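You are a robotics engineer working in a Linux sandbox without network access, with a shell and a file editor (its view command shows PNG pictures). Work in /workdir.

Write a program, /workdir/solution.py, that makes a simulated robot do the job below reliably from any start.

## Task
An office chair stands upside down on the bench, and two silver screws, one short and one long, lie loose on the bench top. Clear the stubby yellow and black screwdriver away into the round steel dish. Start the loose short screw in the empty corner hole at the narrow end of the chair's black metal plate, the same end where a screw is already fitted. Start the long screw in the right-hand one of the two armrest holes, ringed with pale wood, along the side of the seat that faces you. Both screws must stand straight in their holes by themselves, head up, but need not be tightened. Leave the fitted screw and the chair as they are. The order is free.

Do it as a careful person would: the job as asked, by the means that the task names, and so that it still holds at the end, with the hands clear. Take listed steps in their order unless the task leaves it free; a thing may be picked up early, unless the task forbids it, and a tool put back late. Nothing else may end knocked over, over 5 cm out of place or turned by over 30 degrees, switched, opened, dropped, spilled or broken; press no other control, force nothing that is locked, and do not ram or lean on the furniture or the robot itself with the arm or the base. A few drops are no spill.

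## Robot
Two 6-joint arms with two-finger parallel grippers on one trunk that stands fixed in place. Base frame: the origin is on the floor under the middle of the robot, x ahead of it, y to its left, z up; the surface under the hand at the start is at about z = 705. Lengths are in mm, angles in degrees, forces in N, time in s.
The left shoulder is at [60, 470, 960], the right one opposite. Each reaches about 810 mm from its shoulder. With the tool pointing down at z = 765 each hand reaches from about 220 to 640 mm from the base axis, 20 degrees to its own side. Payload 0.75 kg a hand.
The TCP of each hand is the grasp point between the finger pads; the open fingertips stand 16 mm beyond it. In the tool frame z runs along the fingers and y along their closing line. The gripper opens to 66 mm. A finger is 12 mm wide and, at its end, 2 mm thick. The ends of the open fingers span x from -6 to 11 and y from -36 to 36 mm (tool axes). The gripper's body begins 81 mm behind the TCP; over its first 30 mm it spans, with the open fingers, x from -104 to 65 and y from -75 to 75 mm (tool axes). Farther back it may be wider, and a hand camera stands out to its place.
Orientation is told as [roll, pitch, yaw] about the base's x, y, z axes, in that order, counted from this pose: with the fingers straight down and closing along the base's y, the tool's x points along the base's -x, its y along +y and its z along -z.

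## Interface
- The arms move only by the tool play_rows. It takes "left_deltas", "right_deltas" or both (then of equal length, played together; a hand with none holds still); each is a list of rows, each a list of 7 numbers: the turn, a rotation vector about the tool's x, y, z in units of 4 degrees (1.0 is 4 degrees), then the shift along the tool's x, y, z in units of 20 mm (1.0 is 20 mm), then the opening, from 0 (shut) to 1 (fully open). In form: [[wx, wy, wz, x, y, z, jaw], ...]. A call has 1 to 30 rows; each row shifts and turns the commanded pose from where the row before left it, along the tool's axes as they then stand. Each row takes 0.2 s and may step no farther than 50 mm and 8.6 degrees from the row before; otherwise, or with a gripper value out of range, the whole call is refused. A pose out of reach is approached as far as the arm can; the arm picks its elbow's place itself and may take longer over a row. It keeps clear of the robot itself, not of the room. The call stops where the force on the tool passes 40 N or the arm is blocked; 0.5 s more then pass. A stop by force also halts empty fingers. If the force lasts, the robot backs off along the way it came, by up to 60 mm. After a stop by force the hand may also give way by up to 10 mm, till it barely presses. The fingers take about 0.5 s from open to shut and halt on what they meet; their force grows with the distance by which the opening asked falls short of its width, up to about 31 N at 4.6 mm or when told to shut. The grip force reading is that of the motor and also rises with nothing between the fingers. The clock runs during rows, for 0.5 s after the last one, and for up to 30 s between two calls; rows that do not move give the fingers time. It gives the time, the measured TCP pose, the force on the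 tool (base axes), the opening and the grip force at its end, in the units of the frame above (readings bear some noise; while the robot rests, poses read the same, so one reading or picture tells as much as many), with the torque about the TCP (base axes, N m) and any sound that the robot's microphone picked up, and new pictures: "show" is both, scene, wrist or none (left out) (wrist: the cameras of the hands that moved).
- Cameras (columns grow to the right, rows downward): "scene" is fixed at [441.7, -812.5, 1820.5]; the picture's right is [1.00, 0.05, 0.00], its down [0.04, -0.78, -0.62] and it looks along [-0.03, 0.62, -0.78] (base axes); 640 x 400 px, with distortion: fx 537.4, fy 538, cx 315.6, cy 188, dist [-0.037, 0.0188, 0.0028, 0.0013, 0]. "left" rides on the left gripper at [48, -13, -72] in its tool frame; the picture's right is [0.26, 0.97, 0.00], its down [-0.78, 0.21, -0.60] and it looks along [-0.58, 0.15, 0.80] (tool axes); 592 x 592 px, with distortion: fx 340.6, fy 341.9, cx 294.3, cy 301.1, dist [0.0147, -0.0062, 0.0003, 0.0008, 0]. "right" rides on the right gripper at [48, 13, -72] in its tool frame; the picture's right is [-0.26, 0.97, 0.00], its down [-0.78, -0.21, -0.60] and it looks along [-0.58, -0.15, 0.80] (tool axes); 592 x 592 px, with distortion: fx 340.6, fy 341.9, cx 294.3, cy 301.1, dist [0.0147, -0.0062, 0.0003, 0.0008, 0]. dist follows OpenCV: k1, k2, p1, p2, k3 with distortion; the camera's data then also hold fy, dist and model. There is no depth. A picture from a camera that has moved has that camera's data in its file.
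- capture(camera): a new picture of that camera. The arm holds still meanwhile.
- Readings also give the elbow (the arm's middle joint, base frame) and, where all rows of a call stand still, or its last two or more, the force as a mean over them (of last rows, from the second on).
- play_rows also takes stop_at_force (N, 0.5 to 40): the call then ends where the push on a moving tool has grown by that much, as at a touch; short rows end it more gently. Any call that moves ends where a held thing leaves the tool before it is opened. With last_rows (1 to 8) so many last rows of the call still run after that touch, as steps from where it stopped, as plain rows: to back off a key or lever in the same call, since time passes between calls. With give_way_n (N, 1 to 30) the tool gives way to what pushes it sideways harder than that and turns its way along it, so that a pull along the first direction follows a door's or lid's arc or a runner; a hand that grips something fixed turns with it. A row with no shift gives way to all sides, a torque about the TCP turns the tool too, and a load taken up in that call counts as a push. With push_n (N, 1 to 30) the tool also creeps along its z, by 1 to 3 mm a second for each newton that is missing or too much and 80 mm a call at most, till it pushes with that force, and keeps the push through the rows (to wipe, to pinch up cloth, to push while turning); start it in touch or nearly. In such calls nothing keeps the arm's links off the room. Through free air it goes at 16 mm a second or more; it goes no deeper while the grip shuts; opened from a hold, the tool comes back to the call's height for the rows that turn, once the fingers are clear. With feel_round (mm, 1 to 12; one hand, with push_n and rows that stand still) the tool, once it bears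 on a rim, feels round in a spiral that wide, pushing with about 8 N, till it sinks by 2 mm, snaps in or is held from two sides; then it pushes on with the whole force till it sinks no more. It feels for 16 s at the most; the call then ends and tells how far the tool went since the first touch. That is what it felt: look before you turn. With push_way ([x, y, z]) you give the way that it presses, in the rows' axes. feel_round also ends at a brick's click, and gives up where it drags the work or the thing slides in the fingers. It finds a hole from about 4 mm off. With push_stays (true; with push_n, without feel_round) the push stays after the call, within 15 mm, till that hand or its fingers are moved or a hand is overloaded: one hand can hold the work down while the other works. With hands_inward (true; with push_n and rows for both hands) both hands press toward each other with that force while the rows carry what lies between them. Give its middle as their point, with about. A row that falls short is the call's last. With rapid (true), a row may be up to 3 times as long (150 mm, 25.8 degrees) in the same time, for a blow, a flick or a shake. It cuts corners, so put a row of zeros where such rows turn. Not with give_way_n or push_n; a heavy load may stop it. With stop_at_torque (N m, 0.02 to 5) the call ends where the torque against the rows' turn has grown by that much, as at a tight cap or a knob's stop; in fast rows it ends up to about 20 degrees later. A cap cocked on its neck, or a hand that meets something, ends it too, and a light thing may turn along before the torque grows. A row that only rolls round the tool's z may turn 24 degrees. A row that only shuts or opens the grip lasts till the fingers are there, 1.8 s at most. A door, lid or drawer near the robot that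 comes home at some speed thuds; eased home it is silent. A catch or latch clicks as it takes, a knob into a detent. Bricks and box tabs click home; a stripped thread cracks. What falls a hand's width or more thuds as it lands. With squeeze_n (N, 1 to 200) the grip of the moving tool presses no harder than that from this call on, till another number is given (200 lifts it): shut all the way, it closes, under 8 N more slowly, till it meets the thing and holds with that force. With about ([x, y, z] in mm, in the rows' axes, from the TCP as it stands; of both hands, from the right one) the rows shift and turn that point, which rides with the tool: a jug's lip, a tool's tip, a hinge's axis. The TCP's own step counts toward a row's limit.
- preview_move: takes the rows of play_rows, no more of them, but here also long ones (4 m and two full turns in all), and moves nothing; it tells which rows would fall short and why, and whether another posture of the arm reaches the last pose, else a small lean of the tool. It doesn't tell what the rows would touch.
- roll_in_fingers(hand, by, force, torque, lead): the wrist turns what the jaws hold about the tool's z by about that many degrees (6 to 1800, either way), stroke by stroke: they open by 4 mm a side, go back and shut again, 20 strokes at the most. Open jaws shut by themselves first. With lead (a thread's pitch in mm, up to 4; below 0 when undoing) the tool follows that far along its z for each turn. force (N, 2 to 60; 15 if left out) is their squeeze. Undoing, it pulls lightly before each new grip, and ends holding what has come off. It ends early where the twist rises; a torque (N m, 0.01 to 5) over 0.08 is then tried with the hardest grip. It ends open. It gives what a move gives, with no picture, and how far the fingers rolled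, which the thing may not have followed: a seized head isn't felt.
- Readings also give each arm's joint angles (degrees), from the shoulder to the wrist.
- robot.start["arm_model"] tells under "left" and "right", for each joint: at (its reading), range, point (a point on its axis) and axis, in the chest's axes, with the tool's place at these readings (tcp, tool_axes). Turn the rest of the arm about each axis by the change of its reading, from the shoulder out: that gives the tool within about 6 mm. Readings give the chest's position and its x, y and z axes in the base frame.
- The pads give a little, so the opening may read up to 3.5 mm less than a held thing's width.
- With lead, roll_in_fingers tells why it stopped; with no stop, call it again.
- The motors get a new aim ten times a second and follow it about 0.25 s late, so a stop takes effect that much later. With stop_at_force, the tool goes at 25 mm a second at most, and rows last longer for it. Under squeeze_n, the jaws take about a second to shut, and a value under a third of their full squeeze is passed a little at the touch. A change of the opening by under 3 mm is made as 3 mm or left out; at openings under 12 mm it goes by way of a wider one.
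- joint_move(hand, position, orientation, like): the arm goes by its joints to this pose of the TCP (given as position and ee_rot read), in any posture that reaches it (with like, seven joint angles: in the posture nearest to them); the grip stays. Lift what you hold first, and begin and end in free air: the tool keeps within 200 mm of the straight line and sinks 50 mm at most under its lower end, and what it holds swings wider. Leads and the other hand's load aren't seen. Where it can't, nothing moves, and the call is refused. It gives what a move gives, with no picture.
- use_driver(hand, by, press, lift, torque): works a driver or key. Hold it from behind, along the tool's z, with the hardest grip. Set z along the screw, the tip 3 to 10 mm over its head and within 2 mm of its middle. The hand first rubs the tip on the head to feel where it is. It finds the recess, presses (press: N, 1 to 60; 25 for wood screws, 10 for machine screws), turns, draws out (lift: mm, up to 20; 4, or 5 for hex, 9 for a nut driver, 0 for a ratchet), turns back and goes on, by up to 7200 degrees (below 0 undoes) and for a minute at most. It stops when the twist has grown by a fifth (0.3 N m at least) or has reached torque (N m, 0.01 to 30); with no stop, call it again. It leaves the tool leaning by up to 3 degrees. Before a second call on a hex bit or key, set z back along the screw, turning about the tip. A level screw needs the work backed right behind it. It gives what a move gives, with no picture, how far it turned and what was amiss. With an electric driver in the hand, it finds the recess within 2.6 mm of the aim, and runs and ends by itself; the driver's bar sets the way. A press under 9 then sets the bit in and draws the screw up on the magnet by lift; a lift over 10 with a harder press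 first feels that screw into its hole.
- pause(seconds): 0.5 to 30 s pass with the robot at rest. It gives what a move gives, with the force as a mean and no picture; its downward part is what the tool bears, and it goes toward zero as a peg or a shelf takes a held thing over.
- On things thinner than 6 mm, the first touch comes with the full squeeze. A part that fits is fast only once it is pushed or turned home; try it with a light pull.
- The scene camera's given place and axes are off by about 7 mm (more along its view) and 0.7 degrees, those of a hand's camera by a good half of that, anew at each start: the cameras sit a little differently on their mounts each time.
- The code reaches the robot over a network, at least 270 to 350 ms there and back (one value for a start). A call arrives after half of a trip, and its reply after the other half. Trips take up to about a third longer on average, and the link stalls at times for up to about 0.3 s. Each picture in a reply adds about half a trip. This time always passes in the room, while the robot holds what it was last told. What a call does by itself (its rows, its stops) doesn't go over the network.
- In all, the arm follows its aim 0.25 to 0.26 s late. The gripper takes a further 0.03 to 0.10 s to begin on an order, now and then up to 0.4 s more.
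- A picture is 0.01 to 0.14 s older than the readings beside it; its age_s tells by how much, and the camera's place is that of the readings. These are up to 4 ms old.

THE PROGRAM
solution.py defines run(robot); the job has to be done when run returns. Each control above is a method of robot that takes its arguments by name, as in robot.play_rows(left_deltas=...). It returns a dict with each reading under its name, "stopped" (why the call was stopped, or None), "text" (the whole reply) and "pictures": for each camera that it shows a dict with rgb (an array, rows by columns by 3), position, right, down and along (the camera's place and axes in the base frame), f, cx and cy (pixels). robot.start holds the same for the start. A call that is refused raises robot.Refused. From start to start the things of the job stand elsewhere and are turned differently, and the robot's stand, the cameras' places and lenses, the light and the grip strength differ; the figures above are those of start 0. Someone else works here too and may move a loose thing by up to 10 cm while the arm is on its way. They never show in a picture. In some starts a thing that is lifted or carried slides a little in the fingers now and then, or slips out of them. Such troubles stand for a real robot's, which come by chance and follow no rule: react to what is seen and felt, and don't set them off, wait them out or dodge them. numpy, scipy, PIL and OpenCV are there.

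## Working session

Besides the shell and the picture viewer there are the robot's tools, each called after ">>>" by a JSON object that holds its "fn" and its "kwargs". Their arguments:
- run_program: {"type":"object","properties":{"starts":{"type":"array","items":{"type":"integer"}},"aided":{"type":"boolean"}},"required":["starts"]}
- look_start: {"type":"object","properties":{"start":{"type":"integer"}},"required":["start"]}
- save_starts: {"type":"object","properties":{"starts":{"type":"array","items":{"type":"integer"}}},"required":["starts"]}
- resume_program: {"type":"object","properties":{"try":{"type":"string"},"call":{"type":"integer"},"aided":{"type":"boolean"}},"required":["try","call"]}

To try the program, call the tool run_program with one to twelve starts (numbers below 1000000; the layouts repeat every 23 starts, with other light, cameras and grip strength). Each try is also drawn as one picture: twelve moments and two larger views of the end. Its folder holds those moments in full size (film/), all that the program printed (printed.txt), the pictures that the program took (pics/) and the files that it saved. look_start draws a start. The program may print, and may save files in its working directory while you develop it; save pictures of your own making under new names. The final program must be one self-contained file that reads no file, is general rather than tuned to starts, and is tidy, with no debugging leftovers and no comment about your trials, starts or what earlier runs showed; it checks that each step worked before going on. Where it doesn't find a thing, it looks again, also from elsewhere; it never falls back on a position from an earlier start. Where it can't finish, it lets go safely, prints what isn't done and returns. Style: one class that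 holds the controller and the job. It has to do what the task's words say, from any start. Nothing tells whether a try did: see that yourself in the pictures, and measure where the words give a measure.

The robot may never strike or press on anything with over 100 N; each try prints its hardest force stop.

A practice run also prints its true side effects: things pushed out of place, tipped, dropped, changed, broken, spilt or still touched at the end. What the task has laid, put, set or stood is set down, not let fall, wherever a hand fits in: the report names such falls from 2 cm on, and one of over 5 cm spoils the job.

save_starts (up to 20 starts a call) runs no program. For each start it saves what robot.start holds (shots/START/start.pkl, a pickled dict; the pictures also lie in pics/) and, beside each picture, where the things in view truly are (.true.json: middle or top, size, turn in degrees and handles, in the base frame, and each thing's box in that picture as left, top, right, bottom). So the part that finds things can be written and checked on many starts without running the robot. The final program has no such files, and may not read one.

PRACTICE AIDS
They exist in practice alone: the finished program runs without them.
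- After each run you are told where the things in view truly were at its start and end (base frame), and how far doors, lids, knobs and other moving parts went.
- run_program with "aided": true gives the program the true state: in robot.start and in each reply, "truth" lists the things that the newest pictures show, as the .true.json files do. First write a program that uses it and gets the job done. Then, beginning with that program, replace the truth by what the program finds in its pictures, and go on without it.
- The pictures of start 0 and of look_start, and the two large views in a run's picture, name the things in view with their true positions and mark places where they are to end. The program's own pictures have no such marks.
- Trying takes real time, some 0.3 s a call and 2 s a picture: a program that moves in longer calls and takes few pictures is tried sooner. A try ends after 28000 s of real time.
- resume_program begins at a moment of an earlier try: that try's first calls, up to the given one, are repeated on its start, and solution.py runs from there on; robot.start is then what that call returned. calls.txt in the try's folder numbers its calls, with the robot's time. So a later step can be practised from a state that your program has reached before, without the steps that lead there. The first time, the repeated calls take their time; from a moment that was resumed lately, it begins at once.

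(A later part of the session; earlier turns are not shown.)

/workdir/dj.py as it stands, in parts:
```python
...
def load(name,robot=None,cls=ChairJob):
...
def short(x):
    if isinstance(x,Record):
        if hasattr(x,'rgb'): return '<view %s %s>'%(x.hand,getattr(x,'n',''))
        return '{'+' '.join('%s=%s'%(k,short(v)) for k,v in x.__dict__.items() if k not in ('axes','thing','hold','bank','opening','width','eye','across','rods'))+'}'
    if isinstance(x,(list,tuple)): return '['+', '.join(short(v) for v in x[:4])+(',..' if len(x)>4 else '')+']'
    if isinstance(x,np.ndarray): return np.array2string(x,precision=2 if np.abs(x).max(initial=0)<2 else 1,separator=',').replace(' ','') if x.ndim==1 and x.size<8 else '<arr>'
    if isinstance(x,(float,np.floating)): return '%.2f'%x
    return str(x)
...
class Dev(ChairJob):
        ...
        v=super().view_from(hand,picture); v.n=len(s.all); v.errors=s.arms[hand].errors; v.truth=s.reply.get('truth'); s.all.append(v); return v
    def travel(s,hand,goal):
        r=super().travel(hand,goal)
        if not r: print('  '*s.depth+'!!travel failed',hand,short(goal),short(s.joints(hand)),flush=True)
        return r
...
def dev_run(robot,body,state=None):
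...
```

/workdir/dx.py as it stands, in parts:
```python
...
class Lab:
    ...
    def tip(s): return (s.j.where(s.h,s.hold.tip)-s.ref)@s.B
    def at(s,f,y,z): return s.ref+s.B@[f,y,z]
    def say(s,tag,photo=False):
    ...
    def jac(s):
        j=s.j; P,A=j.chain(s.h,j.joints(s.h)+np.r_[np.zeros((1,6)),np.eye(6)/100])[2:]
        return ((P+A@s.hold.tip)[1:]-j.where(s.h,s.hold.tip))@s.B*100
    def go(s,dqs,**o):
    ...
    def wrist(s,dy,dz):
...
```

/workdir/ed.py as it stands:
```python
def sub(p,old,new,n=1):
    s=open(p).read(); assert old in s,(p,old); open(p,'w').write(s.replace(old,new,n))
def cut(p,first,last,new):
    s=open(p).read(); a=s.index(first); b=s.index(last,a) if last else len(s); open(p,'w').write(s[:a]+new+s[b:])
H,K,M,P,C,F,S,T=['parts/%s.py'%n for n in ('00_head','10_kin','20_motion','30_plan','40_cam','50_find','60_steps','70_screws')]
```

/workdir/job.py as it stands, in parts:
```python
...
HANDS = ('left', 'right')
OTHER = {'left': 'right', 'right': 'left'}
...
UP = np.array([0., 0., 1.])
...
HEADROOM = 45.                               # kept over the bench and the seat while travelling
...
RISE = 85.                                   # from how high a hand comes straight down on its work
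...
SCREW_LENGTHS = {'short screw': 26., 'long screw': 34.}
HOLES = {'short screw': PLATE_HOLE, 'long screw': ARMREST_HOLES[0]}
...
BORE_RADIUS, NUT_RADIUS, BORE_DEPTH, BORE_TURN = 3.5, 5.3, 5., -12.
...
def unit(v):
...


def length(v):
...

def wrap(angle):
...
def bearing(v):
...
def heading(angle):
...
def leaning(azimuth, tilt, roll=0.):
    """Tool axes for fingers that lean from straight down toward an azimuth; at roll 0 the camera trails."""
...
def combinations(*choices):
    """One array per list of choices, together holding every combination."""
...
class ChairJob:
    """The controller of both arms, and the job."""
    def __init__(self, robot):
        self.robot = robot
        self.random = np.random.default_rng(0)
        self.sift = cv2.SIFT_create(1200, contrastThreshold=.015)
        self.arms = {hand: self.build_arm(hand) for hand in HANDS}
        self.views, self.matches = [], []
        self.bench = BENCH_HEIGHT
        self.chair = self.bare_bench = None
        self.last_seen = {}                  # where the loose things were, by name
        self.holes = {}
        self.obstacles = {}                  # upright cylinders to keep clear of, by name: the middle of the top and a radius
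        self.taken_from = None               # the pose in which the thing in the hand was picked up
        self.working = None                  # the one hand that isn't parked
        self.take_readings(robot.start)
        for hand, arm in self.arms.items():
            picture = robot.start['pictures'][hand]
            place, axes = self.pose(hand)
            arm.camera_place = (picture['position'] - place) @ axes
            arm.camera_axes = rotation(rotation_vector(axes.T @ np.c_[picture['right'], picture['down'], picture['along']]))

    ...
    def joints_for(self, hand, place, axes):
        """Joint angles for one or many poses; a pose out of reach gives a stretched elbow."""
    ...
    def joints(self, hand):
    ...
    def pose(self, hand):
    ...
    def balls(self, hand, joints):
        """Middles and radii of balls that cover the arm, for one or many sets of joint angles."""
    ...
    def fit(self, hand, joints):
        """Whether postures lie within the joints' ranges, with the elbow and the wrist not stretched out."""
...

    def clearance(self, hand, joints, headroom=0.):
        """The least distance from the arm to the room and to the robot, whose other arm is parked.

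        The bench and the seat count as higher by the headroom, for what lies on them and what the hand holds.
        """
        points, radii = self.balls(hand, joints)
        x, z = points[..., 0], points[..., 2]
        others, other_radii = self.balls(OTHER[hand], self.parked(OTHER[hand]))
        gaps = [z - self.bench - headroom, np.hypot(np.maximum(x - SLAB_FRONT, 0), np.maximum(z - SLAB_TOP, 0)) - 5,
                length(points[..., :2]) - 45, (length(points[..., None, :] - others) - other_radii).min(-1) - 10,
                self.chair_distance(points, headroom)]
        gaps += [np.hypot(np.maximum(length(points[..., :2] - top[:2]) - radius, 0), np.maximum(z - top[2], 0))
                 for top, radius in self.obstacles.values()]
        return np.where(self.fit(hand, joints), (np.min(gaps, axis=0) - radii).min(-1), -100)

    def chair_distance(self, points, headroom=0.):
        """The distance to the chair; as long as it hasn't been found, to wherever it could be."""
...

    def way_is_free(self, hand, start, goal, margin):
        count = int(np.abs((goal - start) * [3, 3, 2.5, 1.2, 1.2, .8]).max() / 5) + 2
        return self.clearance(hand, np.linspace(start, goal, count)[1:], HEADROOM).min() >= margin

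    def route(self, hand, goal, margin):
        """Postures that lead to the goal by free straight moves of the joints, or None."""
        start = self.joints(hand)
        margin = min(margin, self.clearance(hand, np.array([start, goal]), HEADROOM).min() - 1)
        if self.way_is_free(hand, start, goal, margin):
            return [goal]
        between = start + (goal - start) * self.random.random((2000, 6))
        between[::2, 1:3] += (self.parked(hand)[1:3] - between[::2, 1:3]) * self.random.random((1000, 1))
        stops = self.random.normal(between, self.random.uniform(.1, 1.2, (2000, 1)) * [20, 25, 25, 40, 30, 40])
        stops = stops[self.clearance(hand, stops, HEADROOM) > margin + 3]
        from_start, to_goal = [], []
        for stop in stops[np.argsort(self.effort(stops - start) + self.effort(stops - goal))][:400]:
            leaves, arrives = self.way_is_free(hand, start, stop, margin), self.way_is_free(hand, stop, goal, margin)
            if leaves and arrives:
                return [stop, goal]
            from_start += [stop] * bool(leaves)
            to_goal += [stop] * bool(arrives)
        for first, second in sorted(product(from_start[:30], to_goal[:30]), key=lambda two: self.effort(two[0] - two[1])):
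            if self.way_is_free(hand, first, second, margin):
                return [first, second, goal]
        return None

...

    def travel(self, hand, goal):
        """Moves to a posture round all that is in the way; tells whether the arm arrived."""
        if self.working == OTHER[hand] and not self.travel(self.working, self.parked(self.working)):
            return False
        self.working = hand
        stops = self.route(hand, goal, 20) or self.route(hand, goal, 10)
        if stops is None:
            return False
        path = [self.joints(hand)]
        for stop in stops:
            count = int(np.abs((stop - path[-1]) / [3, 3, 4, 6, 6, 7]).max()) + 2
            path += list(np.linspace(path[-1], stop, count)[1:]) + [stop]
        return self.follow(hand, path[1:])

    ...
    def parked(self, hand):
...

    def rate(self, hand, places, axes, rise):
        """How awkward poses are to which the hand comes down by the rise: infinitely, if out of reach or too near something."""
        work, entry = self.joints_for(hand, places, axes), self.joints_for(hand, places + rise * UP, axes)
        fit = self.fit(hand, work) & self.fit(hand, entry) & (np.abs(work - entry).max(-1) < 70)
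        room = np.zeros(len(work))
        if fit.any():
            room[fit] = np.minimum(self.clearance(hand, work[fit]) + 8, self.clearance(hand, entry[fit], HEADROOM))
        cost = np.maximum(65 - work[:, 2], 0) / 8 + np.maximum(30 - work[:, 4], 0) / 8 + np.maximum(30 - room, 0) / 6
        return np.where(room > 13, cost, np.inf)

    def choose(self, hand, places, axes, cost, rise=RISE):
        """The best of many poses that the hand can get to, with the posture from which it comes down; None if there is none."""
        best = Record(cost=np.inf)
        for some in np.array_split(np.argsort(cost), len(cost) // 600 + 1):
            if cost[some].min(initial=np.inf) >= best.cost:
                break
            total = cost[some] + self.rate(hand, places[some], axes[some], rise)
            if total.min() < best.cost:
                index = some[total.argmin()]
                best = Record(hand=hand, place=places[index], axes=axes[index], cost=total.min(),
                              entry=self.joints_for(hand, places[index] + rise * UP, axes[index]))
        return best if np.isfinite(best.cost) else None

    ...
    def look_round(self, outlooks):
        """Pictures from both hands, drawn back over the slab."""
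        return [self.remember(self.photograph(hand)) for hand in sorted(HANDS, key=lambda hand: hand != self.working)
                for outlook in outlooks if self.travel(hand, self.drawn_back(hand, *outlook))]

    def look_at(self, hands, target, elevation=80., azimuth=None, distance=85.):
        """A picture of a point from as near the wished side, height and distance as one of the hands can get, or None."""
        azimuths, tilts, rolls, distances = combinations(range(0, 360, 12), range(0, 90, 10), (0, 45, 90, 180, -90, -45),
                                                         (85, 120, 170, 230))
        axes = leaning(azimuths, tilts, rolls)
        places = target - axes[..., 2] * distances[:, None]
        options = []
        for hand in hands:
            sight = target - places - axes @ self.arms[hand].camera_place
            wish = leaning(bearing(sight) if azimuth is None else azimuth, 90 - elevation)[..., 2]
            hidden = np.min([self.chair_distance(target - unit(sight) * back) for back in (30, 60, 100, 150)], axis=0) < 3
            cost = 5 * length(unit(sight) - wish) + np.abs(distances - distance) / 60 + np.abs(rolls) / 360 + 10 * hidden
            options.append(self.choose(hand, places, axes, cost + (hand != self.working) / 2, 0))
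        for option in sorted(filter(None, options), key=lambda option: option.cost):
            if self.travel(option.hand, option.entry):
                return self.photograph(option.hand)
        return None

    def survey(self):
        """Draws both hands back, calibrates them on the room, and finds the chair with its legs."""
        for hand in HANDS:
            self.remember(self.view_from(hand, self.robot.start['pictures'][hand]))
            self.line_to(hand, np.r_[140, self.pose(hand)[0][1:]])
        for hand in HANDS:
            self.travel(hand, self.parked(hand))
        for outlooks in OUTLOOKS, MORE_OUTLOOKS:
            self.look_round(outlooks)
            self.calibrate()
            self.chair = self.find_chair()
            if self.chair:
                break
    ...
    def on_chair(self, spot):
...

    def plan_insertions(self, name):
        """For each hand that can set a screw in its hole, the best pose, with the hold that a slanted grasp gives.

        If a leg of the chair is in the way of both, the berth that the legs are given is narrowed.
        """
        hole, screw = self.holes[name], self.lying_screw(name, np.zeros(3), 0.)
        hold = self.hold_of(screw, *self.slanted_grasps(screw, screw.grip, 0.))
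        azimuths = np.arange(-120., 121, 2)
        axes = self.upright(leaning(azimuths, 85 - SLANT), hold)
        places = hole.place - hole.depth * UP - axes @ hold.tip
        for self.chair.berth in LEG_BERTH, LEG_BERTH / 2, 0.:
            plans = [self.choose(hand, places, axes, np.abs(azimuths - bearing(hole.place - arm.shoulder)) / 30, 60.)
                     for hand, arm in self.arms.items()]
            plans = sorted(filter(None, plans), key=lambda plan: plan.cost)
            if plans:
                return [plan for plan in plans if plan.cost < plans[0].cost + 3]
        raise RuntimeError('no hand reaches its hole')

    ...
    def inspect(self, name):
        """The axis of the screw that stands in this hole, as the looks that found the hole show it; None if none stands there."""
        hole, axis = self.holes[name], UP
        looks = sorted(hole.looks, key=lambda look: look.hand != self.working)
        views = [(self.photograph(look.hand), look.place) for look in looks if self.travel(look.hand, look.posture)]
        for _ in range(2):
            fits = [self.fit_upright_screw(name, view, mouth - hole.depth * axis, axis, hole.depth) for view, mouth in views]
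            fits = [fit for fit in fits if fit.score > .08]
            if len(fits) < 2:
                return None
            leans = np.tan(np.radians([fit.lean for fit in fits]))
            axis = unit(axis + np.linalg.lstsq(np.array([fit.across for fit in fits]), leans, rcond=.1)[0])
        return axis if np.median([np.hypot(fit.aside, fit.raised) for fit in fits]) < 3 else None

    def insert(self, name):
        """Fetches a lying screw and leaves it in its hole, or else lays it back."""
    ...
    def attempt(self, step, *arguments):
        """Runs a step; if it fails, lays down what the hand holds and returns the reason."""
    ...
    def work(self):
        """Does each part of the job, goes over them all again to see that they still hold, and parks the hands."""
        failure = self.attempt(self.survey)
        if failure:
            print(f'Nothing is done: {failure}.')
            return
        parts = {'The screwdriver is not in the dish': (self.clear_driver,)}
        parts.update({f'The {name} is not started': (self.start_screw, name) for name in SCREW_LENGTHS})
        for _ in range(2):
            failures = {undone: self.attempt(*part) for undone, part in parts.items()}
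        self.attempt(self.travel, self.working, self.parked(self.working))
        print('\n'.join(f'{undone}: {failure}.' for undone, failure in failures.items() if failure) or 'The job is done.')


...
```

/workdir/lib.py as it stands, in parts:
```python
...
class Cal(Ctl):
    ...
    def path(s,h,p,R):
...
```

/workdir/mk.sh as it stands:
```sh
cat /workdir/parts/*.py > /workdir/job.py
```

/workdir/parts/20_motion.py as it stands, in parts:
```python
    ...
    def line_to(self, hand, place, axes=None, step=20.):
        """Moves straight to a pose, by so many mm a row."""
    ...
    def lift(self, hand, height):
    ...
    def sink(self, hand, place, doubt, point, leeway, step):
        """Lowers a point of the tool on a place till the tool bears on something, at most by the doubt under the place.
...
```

```bash
cd /workdir && cat > solution.py <<'E'
import sys,glob; sys.path.insert(0,'/workdir')
from dx import *
def body(j):
    j.steps=[]; j.all=[]; j.calls=180
    L=Lab(j,'left','short screw',[19.8,-1.4,27.3],[-.74,.05,-.67],[589.8,74.2,789.4]); h='left'; a=L.arm
    R=j.pose(h)[1]
    j.line_to(h,L.at(0,0,30)-R@L.hold.tip,R); j.line_to(h,L.at(0,0,14)-R@L.hold.tip,R); L.say('start',1); print(a.joints,L.jac())
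    for f,y in [(-7,0),(0,0),(0,1.2),(-1,0),(1,0),(-1,-1.2),(1,1.2),(-2,0),(2,0),(0,-1.2),(-.5,1),(.5,-1)]:
        c0=j.calls
        j.line_to(h,L.at(f+2,y,9)-R@L.hold.tip,R,step=10)
        ChairJob.sink(j,h,L.at(f,y,-3),6,L.hold.tip,.3,FINE_STEP); print('AIM',f,y,'calls',j.calls-c0); L.say('  landed',1)
        for k in range(2):
            if L.tip()[2]<-4.5: break
            L.go([L.wrist(3*w,0) for w in (1,1,-1,-1,1,1,-1,-1,0,0)]); L.say('  rubbed',k)
        j.lift(h,16-L.tip()[2]); L.say('  lifted',1)
def run(robot): dev_run(robot,body,state='/workdir/runs/046_start1/at_c105.pkl')
E
```

```text
(no output)
```

>>> {"fn": "resume_program", "kwargs": {"try": "046_start1", "call": 179, "aided": true}}

```text
start 1: the program ran to its end; ended at 822 s after 371 calls; force stops 0; side effects: screw short is still touched; picture: runs/052_start1/film.png
truly, at the start (base frame, mm): stubby screwdriver middle [465.0, -56.0, 801.0], turned -17.0 degrees; screw dish middle [264.0, -156.0, 718.0], turned -110.0 degrees; short screw middle [314.0, 169.0, 710.0], turned 0.0 degrees; near left plate hole top [591.0, 80.0, 780.0], turned -102.0 degrees; long screw middle [285.0, 86.0, 710.0], turned -90.0 degrees; near right armrest hole top [460.0, -65.0, 780.0], turned -102.0 degrees; castor middle [349.0, -2.0, 1167.0], turned -102.0 degrees; castor socket middle [518.0, -296.0, 1135.0], turned to 0.0 degrees (shut 0.0, open 360.0); gas lift middle [650.0, -27.0, 1061.0], slid to -0.0 (shut -100.0, open 0.0); five-star base middle [650.0, -27.0, 1120.0], turned to -0.0 degrees (shut 0.0, open 360.0); tension knob middle [650.0, -101.0, 852.0], turned to 360.0 degrees (shut 0.0, open 1440.0)
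truly, at the end (base frame, mm): stubby screwdriver middle [254.0, -155.0, 726.0], turned -148.0 degrees; screw dish middle [264.0, -156.0, 718.0], turned -110.0 degrees; short screw middle [588.0, 72.0, 822.0], turned 92.0 degrees; near left plate hole top [591.0, 80.0, 780.0], turned -102.0 degrees; long screw middle [285.0, 86.0, 710.0], turned -90.0 degrees; near right armrest hole top [460.0, -65.0, 780.0], turned -102.0 degrees; red screwdriver middle [644.0, 143.0, 800.0], turned 174.0 degrees; tilt housing middle [650.0, -34.0, 840.0], turned to -0.0 degrees (shut 0.0, open 12.0); short screw middle [709.0, 80.0, 779.0], turned -82.0 degrees; tilt mechanism middle [650.0, -21.0, 803.0], turned -90.0 degrees; chair seat middle [668.0, -13.0, 745.0], turned -102.0 degrees; height lever middle [747.0, -2.0, 845.0], turned to -0.0 degrees (shut 0.0, open 12.0); tension knob middle [650.0, -101.0, 852.0], turned to 360.0 degrees (shut 0.0, open 1440.0); gas lift middle [650.0, -27.0, 1061.0], slid to -0.2 (shut -100.0, open 0.0); five-star base middle [650.0, -27.0, 1120.0], turned to -0.0 degrees (shut 0.0, open 360.0); castor middle [349.0, -2.0, 1167.0], turned -102.0 degrees
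truly, parts that move: castor socket turns from 0 (shut) to 360 (open) degrees: 0 at the start, 0 to 0 on the way, 0 at the end; gas lift slides from -100 (shut) to 0 (open) mm: -0 at the start, -0.2 to -0 on the way, -0.2 at the end; five-star base turns from 0 (shut) to 360 (open) degrees: -0 at the start, -0 to -0 on the way, -0 at the end; tension knob turns from 0 (shut) to 1440 (open) degrees: 360 at the start, 360 to 360 on the way, 360 at the end; tilt housing turns from 0 (shut) to 12 (open) degrees: -0 at the start, -0 to -0 on the way, -0 at the end; height lever turns from 0 (shut) to 12 (open) degrees: -0 at the start, -0 to -0 on the way, -0 at the end
645 s
```

```bash
cd /workdir && cut -c1-190 runs/052_start1/log.txt | sed 's/dq \[[^]]*\]//'
```

```text
start @182 [0.4,-1.1,7.9]  F [2.9 1.1 5.1] seen side 0.1 up 0.2 lean 1.2 cl 0.42 [([591.0, 79.0, 809.0], 2)]
[ 28.98  48.53  71.29  55.19  29.17 -75.69] [[  4.73 -10.52   0.  ]
 [ -2.43  -1.47 -11.45]
 [ -4.73  -2.86  -6.84]
 [  1.32  -0.85   1.21]
 [ -0.85  -3.79  -0.77]
 [ -0.    -0.35   0.  ]]
AIM -7 0 calls 24
  landed @207 [-5.2,1.,0.6]  F [-2.8 -2.1  7.9] seen side 0.5 up 5.0 lean -2.3 cl 0.29 [([590.0, 85.0, 801.0], 4)]
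  rubbed @208 [-5.4,0.9,0.5]  F [5.3 4.4 5.8] 
  rubbed @210 [-5.8,1.9,0.3]  F [1.4 2.4 5.9] seen side 0.3 up 5.5 lean -0.9 cl 0.29 [([590.0, 86.0, 801.0], 2)]
  lifted @212 [-5.7,0.2,14.3]  F [-2.2 -0.7 -8.8] seen side 0.3 up 0.1 lean -1.7 cl 0.39 [([589.0, 86.0, 815.0], 2)]
AIM 0 0 calls 54
  landed @267 [-1.3,-0.3,-7.9]  F [-14.9 -10.5   7.1] seen side 0.4 up 5.7 lean -2.0 cl 0.20 [([591.0, 81.0, 793.0], 1)]
  lifted @269 [0.2,-1.5,16.5]  F [-1.7 -1.1 -9.6] seen side 0.8 up 2.0 lean -0.5 cl 0.46 [([592.0, 78.0, 817.0], 9)]
AIM 0 1.2 calls 21
  landed @291 [0.68,1.28,0.25]  F [2.5 1.9 6.8] seen side 0.9 up 3.2 lean -3.8 cl 0.35 [([594.0, 79.0, 801.0], 13)]
  rubbed @292 [0.42,-0.09,0.31]  F [-12.6  -7.4  10.6] 
  rubbed @294 [1.79,0.1,0.05]  F [-0.3  0.1  5.2] seen side 0.5 up 5.4 lean 0.6 cl 0.29 [([593.0, 78.0, 801.0], 8)]
  lifted @296 [4.1,0.5,14.1]  F [-0.4 -0.8 -7.2] seen side 0.4 up 2.0 lean 0.1 cl 0.45 [([595.0, 76.0, 815.0], 10)]
AIM -1 0 calls 33
  landed @330 [0.,0.24,-0.23]  F [-3.2 -1.9  6.4] seen side 0.5 up 6.0 lean 0.7 cl 0.31 [([592.0, 79.0, 801.0], 10)]
  rubbed @331 [-0.15,-0.01,-0.34]  F [-4.5 -2.5  6.3] 
  rubbed @333 [0.96,-1.35,-0.43]  F [2.7 2.4 4.1] seen side 0.3 up 5.5 lean 1.0 cl 0.32 [([591.0, 78.0, 801.0], 9)]
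  lifted @335 [0.9,0.6,18.8]  F [ 4.3  1.6 -8.7] seen side 0.2 up 2.2 lean 1.0 cl 0.43 [([593.0, 79.0, 820.0], 11)]
AIM 1 0 calls 19
  landed @355 [2.1,1.1,0.2]  F [-7.  -4.8  6.4] seen side 0.2 up 2.6 lean 1.4 cl 0.30 [([594.0, 78.0, 801.0], 11)]
  rubbed @356 [2.4,-0.1,-0.3]  F [-2.3 -0.6  5.1] 
  rubbed @358 [2.9,-0.5,-0.3]  F [-2.8 -2.8  3.9] seen side 0.2 up 2.9 lean 1.5 cl 0.31 [([593.0, 76.0, 801.0], 10)]
  lifted @360 [4.8,2.2,23.1]  F [17.3 11.3 -9.7] seen side 0.0 up 2.1 lean 1.1 cl 0.36 [([596.0, 76.0, 824.0], 11)]
AIM -1 -1.2 calls 25
  landed @386 [0.47,-1.23,-0.92]  F [-1.3 -1.   6.1] seen side 0.1 up 5.5 lean 1.7 cl 0.29 [([591.0, 78.0, 801.0], 10)]
  rubbed @387 [1.07,-0.21,-0.31]  F [2.2 1.9 4.9] 
  rubbed @389 [0.1,0.06,-0.72]  F [-3.9 -1.9  6.1] seen side -0.1 up 3.0 lean 2.0 cl 0.32 [([592.0, 79.0, 801.0], 13)]
  lifted @391 [0.5,0.2,17.8]  F [ 9.1  6.6 -9.6] seen side -0.0 up 2.6 lean 1.3 cl 0.45 [([593.0, 79.0, 819.0], 13)]
AIM 1 1.2 calls 18
  landed @410 [1.75,1.88,-0.42]  F [0.4 1.5 6.8] seen side -0.5 up 3.9 lean 2.4 cl 0.38 [([595.0, 78.0, 801.0], 15)]
  rubbed @411 [0.79,1.86,-0.9]  F [-4.3 -1.8  8.9] 
  rubbed @413 [1.,2.4,-1.3]  F [-4.9 -1.5  7.5] seen side -1.1 up 5.2 lean 4.8 cl 0.42 [([595.0, 78.0, 801.0], 20)]
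  lifted @415 [2.4,2.7,11.8]  F [-1.4 -1.9 -8.6] seen side -1.2 up 5.0 lean 5.1 cl 0.48 [([596.0, 77.0, 814.0], 21)]
AIM -2 0 calls 33
  landed @449 [-1.47,0.31,-1.64]  F [-12.1  -7.7   6. ] seen side -1.2 up 5.7 lean 5.1 cl 0.40 [([592.0, 79.0, 801.0], 22)]
  rubbed @450 [-1.24,-1.21,-1.88]  F [-3.5 -2.3  5. ] 
  rubbed @452 [-2.2,-1.2,-2.6]  F [-3.6 -0.4  6.1] seen side -2.5 up 5.8 lean 10.7 cl 0.44 [([590.0, 78.0, 800.0], 23)]
  lifted @454 [-1.9,-2.6,19.4]  F [-0.4 -0.1 -8.4] seen side -2.5 up 5.8 lean 10.5 cl 0.44 [([589.0, 78.0, 822.0], 23)]
AIM 2 0 calls 17
  landed @472 [4.,0.3,1.5]  F [-6.4 -4.1  5.2] seen side -2.6 up 5.8 lean 11.2 cl 0.49 [([594.0, 74.0, 805.0], 24)]
  rubbed @473 [2.7,-1.8,-1.2]  F [-11.5  -8.3   3.9] 
  rubbed @475 [3.7,-0.6,-0.8]  F [-8.6 -5.1  4.2] seen side -2.5 up 6.2 lean 8.0 cl 0.43 [([593.0, 74.0, 802.0], 24)]
  lifted @477 [3.6,-0.3,17.8]  F [-0.3  0.1 -7.9] seen side -2.8 up 5.7 lean 11.3 cl 0.46 [([593.0, 74.0, 821.0], 24)]
AIM 0 -1.2 calls 16
  landed @494 [1.09,-1.09,-1.27]  F [-7.4 -4.9  5.4] seen side -2.7 up 5.8 lean 10.8 cl 0.46 [([592.0, 76.0, 802.0], 23)]
  rubbed @495 [2.,-4.,-1.6]  F [-3.9 -3.   4.8] 
  rubbed @497 [2.,-2.1,-1.8]  F [-14.2  -9.5   4.5] seen side -3.0 up 5.9 lean 11.7 cl 0.44 [([591.0, 74.0, 801.0], 23)]
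  lifted @499 [1.,-1.4,16.2]  F [-1.7 -0.9 -7.7] seen side -2.9 up 5.9 lean 11.9 cl 0.48 [([591.0, 75.0, 819.0], 23)]
AIM -0.5 1 calls 15
  landed @515 [-0.3,1.4,-2.5]  F [0.2 0.4 7.4] seen side -3.0 up 5.2 lean 6.9 cl 0.32 [([593.0, 78.0, 801.0], 26)]
  rubbed @516 [-3.,2.8,-4.6]  F [-3.9  0.2  7.6] 
  lifted @518 [0.1,1.5,13.8]  F [-2.5 -2.5 -9.3] seen side -6.6 up 9.8 lean 22.9 cl 0.39 [([593.0, 75.0, 819.0], 37)]
AIM 0.5 -1 calls 28
  landed @547 [1.7,-2.1,-1.6]  F [-3.  -1.7  5.1] seen side -4.6 up 9.3 lean 7.2 cl 0.19 [([590.0, 73.0, 804.0], 40)]
  rubbed @548 [1.1,-3.2,-5.]  F [-14.8  -9.    6.5] 
  lifted @550 [0.7,-4.5,16.4]  F [ 3.1  2.1 -8.3] seen side -7.1 up 8.4 lean 16.5 cl 0.26 [([587.0, 72.0, 822.0], 40)]
```

```bash
cd /workdir && cat > t41.py <<'E'
from dj import *
import sys
j=load(sys.argv[1]+'/state.pkl'); a,b=int(sys.argv[2]),int(sys.argv[3]); hp=np.array(eval(sys.argv[4])); last=-9
for c,hand,off,(p,R),tip,f in j.steps:
    if a<=c<=b:
        fw=heading(bearing(R[:,2])); B=np.array([fw,np.cross(UP,fw),UP]).T
        if c>last+1: print('\n@%d'%c,end=' ')
        print('%.1f/%.1f/%.1f%s'%(*((tip-hp)@B),'' if off is None else 'v' if off[2]<0 else '^' if off[2]>0 else '*'),end=' '); last=c
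E
python3 t41.py runs/052_start1 180 360 "[589.8,74.2,789.4]"; ls runs/046_start*/at_c*.pkl | tr '\n' ' '
```

```text
@184 -5.6/0.8/8.7v -4.9/0.8/9.2v -4.6/1.0/9.5v -5.1/2.7/9.7v -5.1/2.8/9.6v -5.0/2.3/8.8v -4.5/2.4/8.7v -5.4/2.4/6.3v -6.5/2.2/4.3v -4.8/0.0/4.4v -5.1/1.0/4.5v -5.3/1.1/4.1v -5.7/1.0/3.4v -5.7/0.9/3.2v -6.0/0.9/2.6v -5.8/0.8/2.2v -6.4/0.4/0.4v -6.3/0.5/0.4 -6.3/0.4/0.4 -6.1/0.5/0.4v -5.7/0.8/0.6v -5.9/0.9/0.6v -5.3/0.9/0.6v 
@214 2.7/0.7/10.0v 2.9/0.7/8.8v 1.9/1.0/6.2v 1.8/1.1/6.0v 2.0/1.2/5.8v 0.7/1.0/2.6v 1.0/1.0/2.5v 1.1/1.1/2.4v 1.3/0.9/1.9v 1.4/1.0/1.8 1.2/1.2/1.6* 0.6/1.3/0.9v 1.0/0.1/1.2* 1.0/0.1/1.0 1.0/0.1/1.0v 1.2/-0.0/0.9v 1.5/-0.2/0.9v 1.1/-0.2/0.2v 1.5/-0.2/0.2* -0.4/0.3/-1.7* -0.6/-0.4/-2.8* -0.4/-0.4/-2.8 -0.3/-0.3/-2.8 0.3/-0.3/-2.2v -0.4/-0.2/-2.8v -0.1/-0.3/-2.7v -0.1/-0.3/-3.0 -0.2/-0.4/-3.3v -0.2/-0.5/-4.0 -0.4/-0.6/-4.3 -0.6/-0.4/-4.5 -0.7/-0.4/-4.7 -0.9/-0.3/-4.9v -1.0/-0.4/-5.2 -1.0/-0.4/-5.3 -1.1/-0.3/-5.4 -0.7/-0.5/-5.2v -0.5/-0.7/-5.3v -0.6/-0.8/-5.5v -0.5/-0.9/-5.8v -0.7/-1.0/-6.2 -0.7/-0.6/-6.6 -0.8/-0.6/-6.8 -1.0/-0.5/-7.1 -1.0/-0.4/-7.3 -1.0/-0.3/-7.5 -1.1/-0.3/-7.6 -1.4/-0.1/-7.8v -1.1/-0.2/-7.9v -1.4/-0.3/-7.9v -1.3/-0.2/-7.9v -1.0/-0.3/-7.9v -1.2/-0.3/-7.9v 
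@271 1.2/2.2/7.6v 3.0/1.9/9.3v 2.3/2.8/7.8v 2.0/3.1/6.0v 2.7/2.9/5.2v 2.3/2.9/4.7v 1.7/2.1/3.8v 0.9/1.7/1.8v 0.9/1.7/1.8 1.0/1.8/1.7 1.3/1.5/0.5v 1.2/1.5/0.4 1.3/1.6/0.4 1.6/2.0/0.9v 0.8/2.2/0.2v 0.6/2.2/0.2v 0.6/2.2/0.2* 0.2/1.5/0.4v 0.2/1.5/0.3v 0.5/1.4/0.3v 
@298 2.4/2.7/12.8v 1.3/2.7/11.7v 1.4/1.9/11.7v 1.4/1.8/11.6v 1.4/1.8/11.3v 1.2/1.8/10.5v 0.9/1.7/10.0v 2.1/0.7/10.9v 1.9/0.5/10.5v 1.9/0.3/10.1v 1.7/-0.6/9.4v 0.6/-0.8/8.3v 1.7/2.2/9.3v 1.8/2.1/8.9v 1.9/1.8/8.7v 0.8/0.7/4.9v 2.0/0.4/5.6v 0.1/1.1/3.3v -0.1/0.9/3.1v 0.5/0.7/3.5v 0.4/0.6/3.0v 0.2/0.3/1.9v -0.2/0.2/0.9 -0.2/0.2/0.6 -0.2/0.2/0.4 -0.4/0.3/0.1 -0.4/0.3/-0.1 -0.4/0.2/-0.2 -0.3/0.2/-0.2v -0.3/0.2/-0.2v -0.2/0.2/-0.2v -0.1/0.3/-0.1v 
@337 3.6/1.5/6.5v 3.3/1.0/5.9v 2.4/0.9/4.6v 2.1/0.8/4.0v 1.9/0.7/3.6v 1.7/0.7/3.3v 2.1/0.4/3.5v 1.9/0.2/2.9v 1.9/0.1/2.9v 1.7/0.1/2.5v 1.9/-0.5/1.2v 1.4/-0.4/0.5* 0.9/0.6/-0.1* 1.5/0.6/0.4* 1.8/0.5/0.7v 1.6/0.6/0.3v 1.9/0.8/0.3v 2.0/1.0/0.3v runs/046_start1/at_c105.pkl runs/046_start1/at_c1572.pkl runs/046_start1/at_c1577.pkl runs/046_start1/at_c1939.pkl runs/046_start1/at_c2071.pkl runs/046_start1/at_c2072.pkl runs/046_start1/at_c35.pkl runs/046_start1/at_c787.pkl runs/046_start14/at_c1115.pkl runs/046_start14/at_c1119.pkl runs/046_start14/at_c1126.pkl runs/046_start14/at_c1130.pkl runs/046_start14/at_c1131.pkl runs/046_start14/at_c36.pkl runs/046_start14/at_c425.pkl runs/046_start14/at_c89.pkl runs/046_start2/at_c1589.pkl runs/046_start2/at_c1590.pkl runs/046_start2/at_c347.pkl runs/046_start2/at_c35.pkl runs/046_start2/at_c79.pkl runs/046_start2/at_c892.pkl runs/046_start2/at_c896.pkl runs/046_start2/at_c903.pkl runs/046_start3/at_c115.pkl runs/046_start3/at_c2570.pkl runs/046_start3/at_c2981.pkl runs/046_start3/at_c2985.pkl runs/046_start3/at_c3027.pkl runs/046_start3/at_c3201.pkl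 runs/046_start3/at_c3202.pkl runs/046_start3/at_c35.pkl runs/046_start4/at_c1151.pkl runs/046_start4/at_c116.pkl runs/046_start4/at_c2275.pkl runs/046_start4/at_c2280.pkl runs/046_start4/at_c2991.pkl runs/046_start4/at_c3189.pkl runs/046_start4/at_c3190.pkl runs/046_start4/at_c35.pkl runs/046_start9/at_c1338.pkl runs/046_start9/at_c134.pkl runs/046_start9/at_c1792.pkl runs/046_start9/at_c1796.pkl runs/046_start9/at_c2301.pkl runs/046_start9/at_c2447.pkl runs/046_start9/at_c2448.pkl runs/046_start9/at_c35.pkl 
```

```bash
cd /workdir && cat > t42.py <<'E'
from dj import *
import sys
def clear2(j,hand,joints,others):
    pts,r=j.balls(hand,joints); o,orr=j.balls(OTHER[hand],others); o=o.reshape(-1,3); orr=np.tile(orr,len(others))
    return ((length(pts[...,None,:]-o)-orr).min(-1)-r).min(-1)
for st,f in (('3','115'),('1','105'),('2','79'),('9','134'),('4','116'),('14','89')):
    j=load('runs/046_start%s/at_c%s.pkl'%(st,f)); j.obstacles={}
    for name in SCREW_LENGTHS:
        j.holes[name]=Record(place=j.on_chair(HOLES[name]),depth=BORE_DEPTH+HOLES[name][2])
        for plan in j.plan_insertions(name):
            h=OTHER[plan.hand]; target=j.holes[name].place+10*UP; work=j.joints_for(plan.hand,plan.place,plan.axes)
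            others=np.array([work,plan.entry]); fw=bearing(plan.axes[:,2])
            az,ti,ro,di=combinations(range(0,360,8),range(0,91,8),(0,45,90,135,180,-135,-90,-45),(70,85,100,120,145,170,200,230))
            axes=leaning(az,ti,ro); places=target-axes[...,2]*di[:,None]; eye=places+axes@j.arms[h].camera_place; sight=target-eye
            el=np.degrees(np.arcsin(-unit(sight)[:,2])); da=wrap(bearing(sight)-fw)
            cost=length(sight)/100/np.maximum(np.abs(np.sin(np.radians(da))),.01)/np.maximum(np.cos(np.radians(el)),.01)+np.maximum(28-el,0)/10
            hidden=np.min([j.chair_distance(target-unit(sight)*b) for b in (30,60,100,150)],axis=0)<3
            k=np.flatnonzero((cost<6)&~hidden); q=j.joints_for(h,places[k],axes[k]); ok=j.fit(h,q); k=k[ok]; q=q[ok]
            ok=clear2(j,h,q,others)>20; k=k[ok]; q=q[ok]
            c=j.clearance(h,q,HEADROOM); ok=c>13; k=k[ok]; q=q[ok]; c=c[ok]
            print(st,name,plan.hand,'az %.0f cost %.1f j3 %.0f j5 %.0f'%(fw,plan.cost,work[2],work[4]),'n',len(k),end=' ')
            if len(k):
                i=cost[k].argmin(); b=k[i]; print('best cost %.2f dist %.0f el %.0f da %.0f roll %.0f clear %.0f'%(cost[b],length(sight[b]),el[b],da[b],ro[b],c[i]),short(q[i]))
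            else: print()
E
time python3 t42.py
```

```text
3 short screw left az -12 cost 2.0 j3 58 j5 30 n 419 best cost 2.29 dist 200 el 29 da 92 roll -90 clear 19 [34.,51.9,62.,62.,28.,-166.8]
3 long screw right az 12 cost 1.0 j3 92 j5 30 n 1104 best cost 1.91 dist 164 el 31 da -90 roll -45 clear 14 [35.6,56.,52.,51.,56.2,-39.1]
3 long screw left az -74 cost 1.6 j3 59 j5 29 n 2361 best cost 1.95 dist 166 el 32 da 88 roll 45 clear 14 [47.9,25.4,111.7,-108.5,12.4,164.7]
1 short screw left az -64 cost 1.2 j3 68 j5 30 n 1006 best cost 1.96 dist 166 el 32 da 86 roll 45 clear 17 [47.6,50.4,62.5,-16.7,20.1,65.8]
1 long screw left az -26 cost 0.9 j3 66 j5 32 n 1861 best cost 1.95 dist 166 el 32 da 88 roll 45 clear 14 [27.6,27.9,107.,75.3,37.5,-67.7]
1 long screw right az 76 cost 1.0 j3 100 j5 31 n 1550 best cost 1.93 dist 164 el 31 da -90 roll -45 clear 14 [63.3,39.1,85.3,-63.4,25.6,128.2]
2 short screw left az -18 cost 2.2 j3 56 j5 30 n 522 best cost 2.27 dist 180 el 36 da 102 roll -90 clear 23 [33.5,44.6,71.8,50.2,29.4,-157.8]
2 short screw right az 42 cost 3.2 j3 51 j5 21 n 1715 best cost 1.93 dist 164 el 32 da -88 roll -45 clear 17 [30.8,43.8,75.5,55.6,29.6,-30.4]
2 long screw right az 70 cost 1.0 j3 109 j5 30 n 1446 best cost 1.93 dist 164 el 32 da -92 roll -45 clear 14 [62.7,44.9,74.,-48.4,22.5,106.7]
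2 long screw left az -36 cost 2.5 j3 51 j5 29 n 1915 best cost 1.94 dist 166 el 32 da 90 roll 45 clear 14 [23.3,22.5,117.2,84.1,34.1,-75.1]
9 short screw right az 22 cost 1.9 j3 64 j5 24 n 1282 best cost 1.93 dist 164 el 32 da -84 roll -45 clear 17 [30.8,56.6,50.3,48.4,48.8,-29.4]
9 short screw left az -44 cost 3.3 j3 49 j5 22 n 888 best cost 2.19 dist 180 el 26 da 96 roll 0 clear 25 [32.4,36.7,87.1,59.1,20.3,-73.7]
9 long screw right az 10 cost 1.0 j3 119 j5 30 n 927 best cost 1.95 dist 164 el 32 da -80 roll -45 clear 14 [48.2,59.4,45.3,43.5,43.8,-18.5]
4 short screw left az -56 cost 1.3 j3 77 j5 30 n 327 best cost 2.61 dist 224 el 27 da 91 roll 45 clear 39 [49.4,59.5,44.,-3.3,20.6,48.8]
4 long screw right az 22 cost 0.9 j3 68 j5 30 n 1534 best cost 1.93 dist 164 el 31 da -92 roll -45 clear 14 [27.3,40.4,82.9,60.9,47.8,-55.4]
4 long screw left az -74 cost 1.0 j3 83 j5 30 n 2094 best cost 1.96 dist 166 el 32 da 88 roll 45 clear 14 [56.,37.4,88.7,-65.,19.5,125.2]
14 short screw right az -52 cost 6.6 j3 47 j5 81 n 26 best cost 4.51 dist 247 el 31 da -40 roll 135 clear 25 [36.6,59.1,50.9,73.1,40.2,134.2]
14 long screw right az 24 cost 0.6 j3 137 j5 30 n 1618 best cost 1.94 dist 164 el 32 da -86 roll -45 clear 14 [58.1,48.7,66.6,41.6,24.6,-9.]
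14 long screw left az -64 cost 3.4 j3 46 j5 22 n 922 best cost 1.99 dist 166 el 32 da 78 roll 45 clear 14 [49.5,4.5,149.2,-146.6,24.,-154.2]
real	0m14.108s
user	0m11.175s
sys	0m2.752s
```

```bash
cd /workdir && cp -r parts parts_v46 && cat > e1.py <<'E'
from ed import *
cut(P,'    def clearance(','        gaps = [z - self','''    def clearance(self, hand, joints, headroom, beside):
        """The least distance from the arm to the room and to the robot, whose other arm may be in any of the postures beside.

        The bench and the seat count as higher by the headroom, for what lies on them and what the hand holds.
        """
        points, radii = self.balls(hand, joints)
        x, z = points[..., 0], points[..., 2]
        others, other_radii = self.balls(OTHER[hand], np.array(beside))
''')
sub(P,"(length(points[..., None, :] - others) - other_radii).min(-1) - 10,","(length(points[..., None, None, :] - others) - other_radii).min((-1, -2)) - 10,")
cut(P,'    def way_is_free(','    def route(','''    def leeway(self, hand, joints):
        """The clearance of postures on a journey, during which the other arm stays where it is."""
        return self.clearance(hand, joints, HEADROOM, [self.joints(OTHER[hand])])

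    def way_is_free(self, hand, start, goal, margin):
        count = int(np.abs((goal - start) * [3, 3, 2.5, 1.2, 1.2, .8]).max() / 5) + 2
        return self.leeway(hand, np.linspace(start, goal, count)[1:]).min() >= margin

''')
sub(P,"self.clearance(hand, np.array([start, goal]), HEADROOM)","self.leeway(hand, np.array([start, goal]))")
sub(P,"self.clearance(hand, stops, HEADROOM)","self.leeway(hand, stops)")
cut(P,'    def travel(','        stops = self.route','''    def travel(self, hand, goal, alone=True):
        """Moves to a posture round all that is in the way, as a rule after parking the other arm; tells whether the arm arrived."""
        if alone and not self.park(OTHER[hand]):
            return False
''')
sub(P,'''    def rate(self, hand, places, axes, rise):''','''    def is_parked(self, hand):
        return np.abs(self.joints(hand) - self.parked(hand)).max() < 5

    def park(self, hand):
        return self.is_parked(hand) or self.travel(hand, self.parked(hand), alone=False)

    def rate(self, hand, places, axes, rise, beside=None):''')
sub(P,"            room[fit] = np.minimum(self.clearance(hand, work[fit]) + 8, self.clearance(hand, entry[fit], HEADROOM))",
"            beside = beside or [self.parked(OTHER[hand])]\n            room[fit] = np.minimum(self.clearance(hand, work[fit], 0, beside) + 8, self.clearance(hand, entry[fit], HEADROOM, beside))")
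sub(P,"cost, rise=RISE):","cost, rise=RISE, beside=None):")
sub(P,"places[some], axes[some], rise)","places[some], axes[some], rise, beside)")
sub(H,"        self.working = None                  # the one hand that isn't parked\n","")
sub(S,"sorted(HANDS, key=lambda hand: hand != self.working)","sorted(HANDS, key=self.is_parked)")
sub(S,"cost + (hand != self.working) / 2","cost + self.is_parked(hand) / 2")
sub(S,"""        for hand in HANDS:
            self.travel(hand, self.parked(hand))
""","""        self.park_both()
""")
sub(P,'''    def rate(self''','''    def park_both(self):
        for hand in 2 * HANDS:
            self.park(hand)

    def rate(self''')
sub(T,"key=lambda look: look.hand != self.working","key=lambda look: self.is_parked(look.hand)")
sub(T,"self.attempt(self.travel, self.working, self.parked(self.working))","self.attempt(self.park_both)")
sub(T,'''    def plan_insertions(''','''    def plan_watch(self, plan, target):
        """The best pose from which the other hand's camera sees a point from the side while a hand works there, or None."""
        hand = OTHER[plan.hand]
        azimuths, tilts, rolls, distances = combinations(range(0, 360, 8), range(24, 91, 8), range(0, 360, 45), range(70, 240, 20))
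        axes = leaning(azimuths, tilts, rolls)
        places = target - axes[..., 2] * distances[:, None]
        sight = target - places - axes @ self.arms[hand].camera_place
        across = np.abs(unit(sight) @ plan.axes[:, 1])
        hidden = np.min([self.chair_distance(target - unit(sight) * back) for back in (30, 60, 100, 150)], axis=0) < 3
        good = (across > .3) & (unit(sight)[:, 2] < -.4) & ~hidden
        return self.choose(hand, places[good], axes[good], length(sight[good]) / across[good] / 60, 0,
                           [self.joints_for(plan.hand, plan.place, plan.axes), plan.entry])

    def plan_insertions(''')
E
python3 e1.py && sh mk.sh && grep -n "working" job.py; sed -i 's/def travel(s,hand,goal):/def travel(s,hand,goal,**k):/; s/r=super().travel(hand,goal)/r=super().travel(hand,goal,**k)/' dj.py
cat > t42.py <<'E'
from dj import *
import sys
for st,f in (('3','115'),('1','105'),('2','79'),('9','134'),('4','116'),('14','89')):
    j=load('runs/046_start%s/at_c%s.pkl'%(st,f)); j.obstacles={}
    for name in SCREW_LENGTHS:
        j.holes[name]=Record(place=j.on_chair(HOLES[name]),depth=BORE_DEPTH+HOLES[name][2])
        for plan in j.plan_insertions(name):
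            t=time.time(); target=j.holes[name].place+10*UP; work=j.joints_for(plan.hand,plan.place,plan.axes); fw=bearing(plan.axes[:,2])
            w=j.plan_watch(plan,target)
            print(st,name,plan.hand,'az %.0f cost %.1f j3 %.0f j5 %.0f'%(fw,plan.cost,work[2],work[4]),end=' ')
            if w:
                sight=target-w.place-w.axes@j.arms[w.hand].camera_place
                print('watch cost %.2f dist %.0f el %.0f da %.0f'%(w.cost,length(sight),np.degrees(np.arcsin(-unit(sight)[2])),wrap(bearing(sight)-fw)),short(w.entry),'%.1fs'%(time.time()-t))
            else: print()
E
python3 t42.py
```

```text
3 short screw left az -12 cost 2.0 j3 58 j5 30 watch cost 4.53 dist 248 el 24 da 90 [28.,47.3,65.1,63.4,40.1,-130.2] 0.3s
3 long screw right az 12 cost 1.0 j3 92 j5 30 watch cost 3.74 dist 188 el 33 da -84 [35.8,46.2,67.9,54.1,46.4,-39.4] 0.2s
3 long screw left az -74 cost 1.6 j3 59 j5 29 watch cost 3.67 dist 190 el 29 da 99 [63.,30.5,106.7,-87.3,42.9,35.] 0.2s
1 short screw left az -64 cost 1.2 j3 68 j5 30 watch cost 4.00 dist 209 el 29 da 84 [55.2,45.5,65.8,-44.4,33.3,61.3] 0.2s
1 long screw left az -26 cost 0.9 j3 66 j5 32 watch cost 3.79 dist 190 el 33 da 90 [25.5,24.2,109.4,72.8,39.3,-66.4] 0.3s
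1 long screw right az 76 cost 1.0 j3 100 j5 31 watch cost 3.48 dist 188 el 25 da -85 [69.8,38.8,90.1,-83.,36.8,156.2] 0.2s
2 short screw left az -18 cost 2.2 j3 56 j5 30 watch cost 4.06 dist 209 el 28 da 78 [32.2,39.1,77.9,51.8,29.9,-70.3] 0.2s
2 short screw right az 42 cost 3.2 j3 51 j5 21 watch cost 3.75 dist 188 el 33 da -90 [29.6,39.4,80.4,56.6,30.2,-32.3] 0.2s
2 long screw right az 70 cost 1.0 j3 109 j5 30 watch cost 3.54 dist 188 el 26 da -79 [71.4,46.9,73.9,-72.4,39.8,143.9] 0.2s
2 long screw left az -36 cost 2.5 j3 51 j5 29 watch cost 3.77 dist 190 el 33 da 92 [21.,18.5,119.7,80.4,35.8,-72.7] 0.2s
9 short screw right az 22 cost 1.9 j3 64 j5 24 watch cost 3.82 dist 188 el 33 da -78 [31.7,46.7,66.3,50.6,38.5,-28.3] 0.3s
9 short screw left az -44 cost 3.3 j3 49 j5 22 watch cost 4.05 dist 190 el 29 da 117 [28.7,37.5,84.1,59.5,29.9,-126.1] 0.3s
9 long screw right az 10 cost 1.0 j3 119 j5 30 watch cost 3.94 dist 207 el 29 da -86 [48.9,45.3,66.8,45.3,32.7,-62.4] 0.2s
4 short screw left az -56 cost 1.3 j3 77 j5 30 watch cost 5.79 dist 307 el 27 da 83 [68.1,52.4,70.9,-100.1,42.2,-59.9] 0.2s
4 long screw right az 22 cost 0.9 j3 68 j5 30 watch cost 3.75 dist 188 el 33 da -94 [25.4,37.1,85.3,60.,49.7,-55.5] 0.2s
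4 long screw left az -74 cost 1.0 j3 83 j5 30 watch cost 3.54 dist 190 el 26 da 83 [62.4,36.2,95.2,-91.2,31.,160.3] 0.2s
14 short screw right az -52 cost 6.6 j3 47 j5 81 watch cost 9.20 dist 286 el 31 da -38 [34.,51.2,63.2,77.7,41.4,126.8] 0.2s
14 long screw right az 24 cost 0.6 j3 137 j5 30 watch cost 3.78 dist 188 el 33 da -96 [54.3,46.7,67.,48.5,33.4,-22.4] 0.2s
14 long screw left az -64 cost 3.4 j3 46 j5 22 watch cost 4.20 dist 209 el 28 da 76 [68.1,-1.2,146.2,-89.1,35.9,129.5] 0.3s
```

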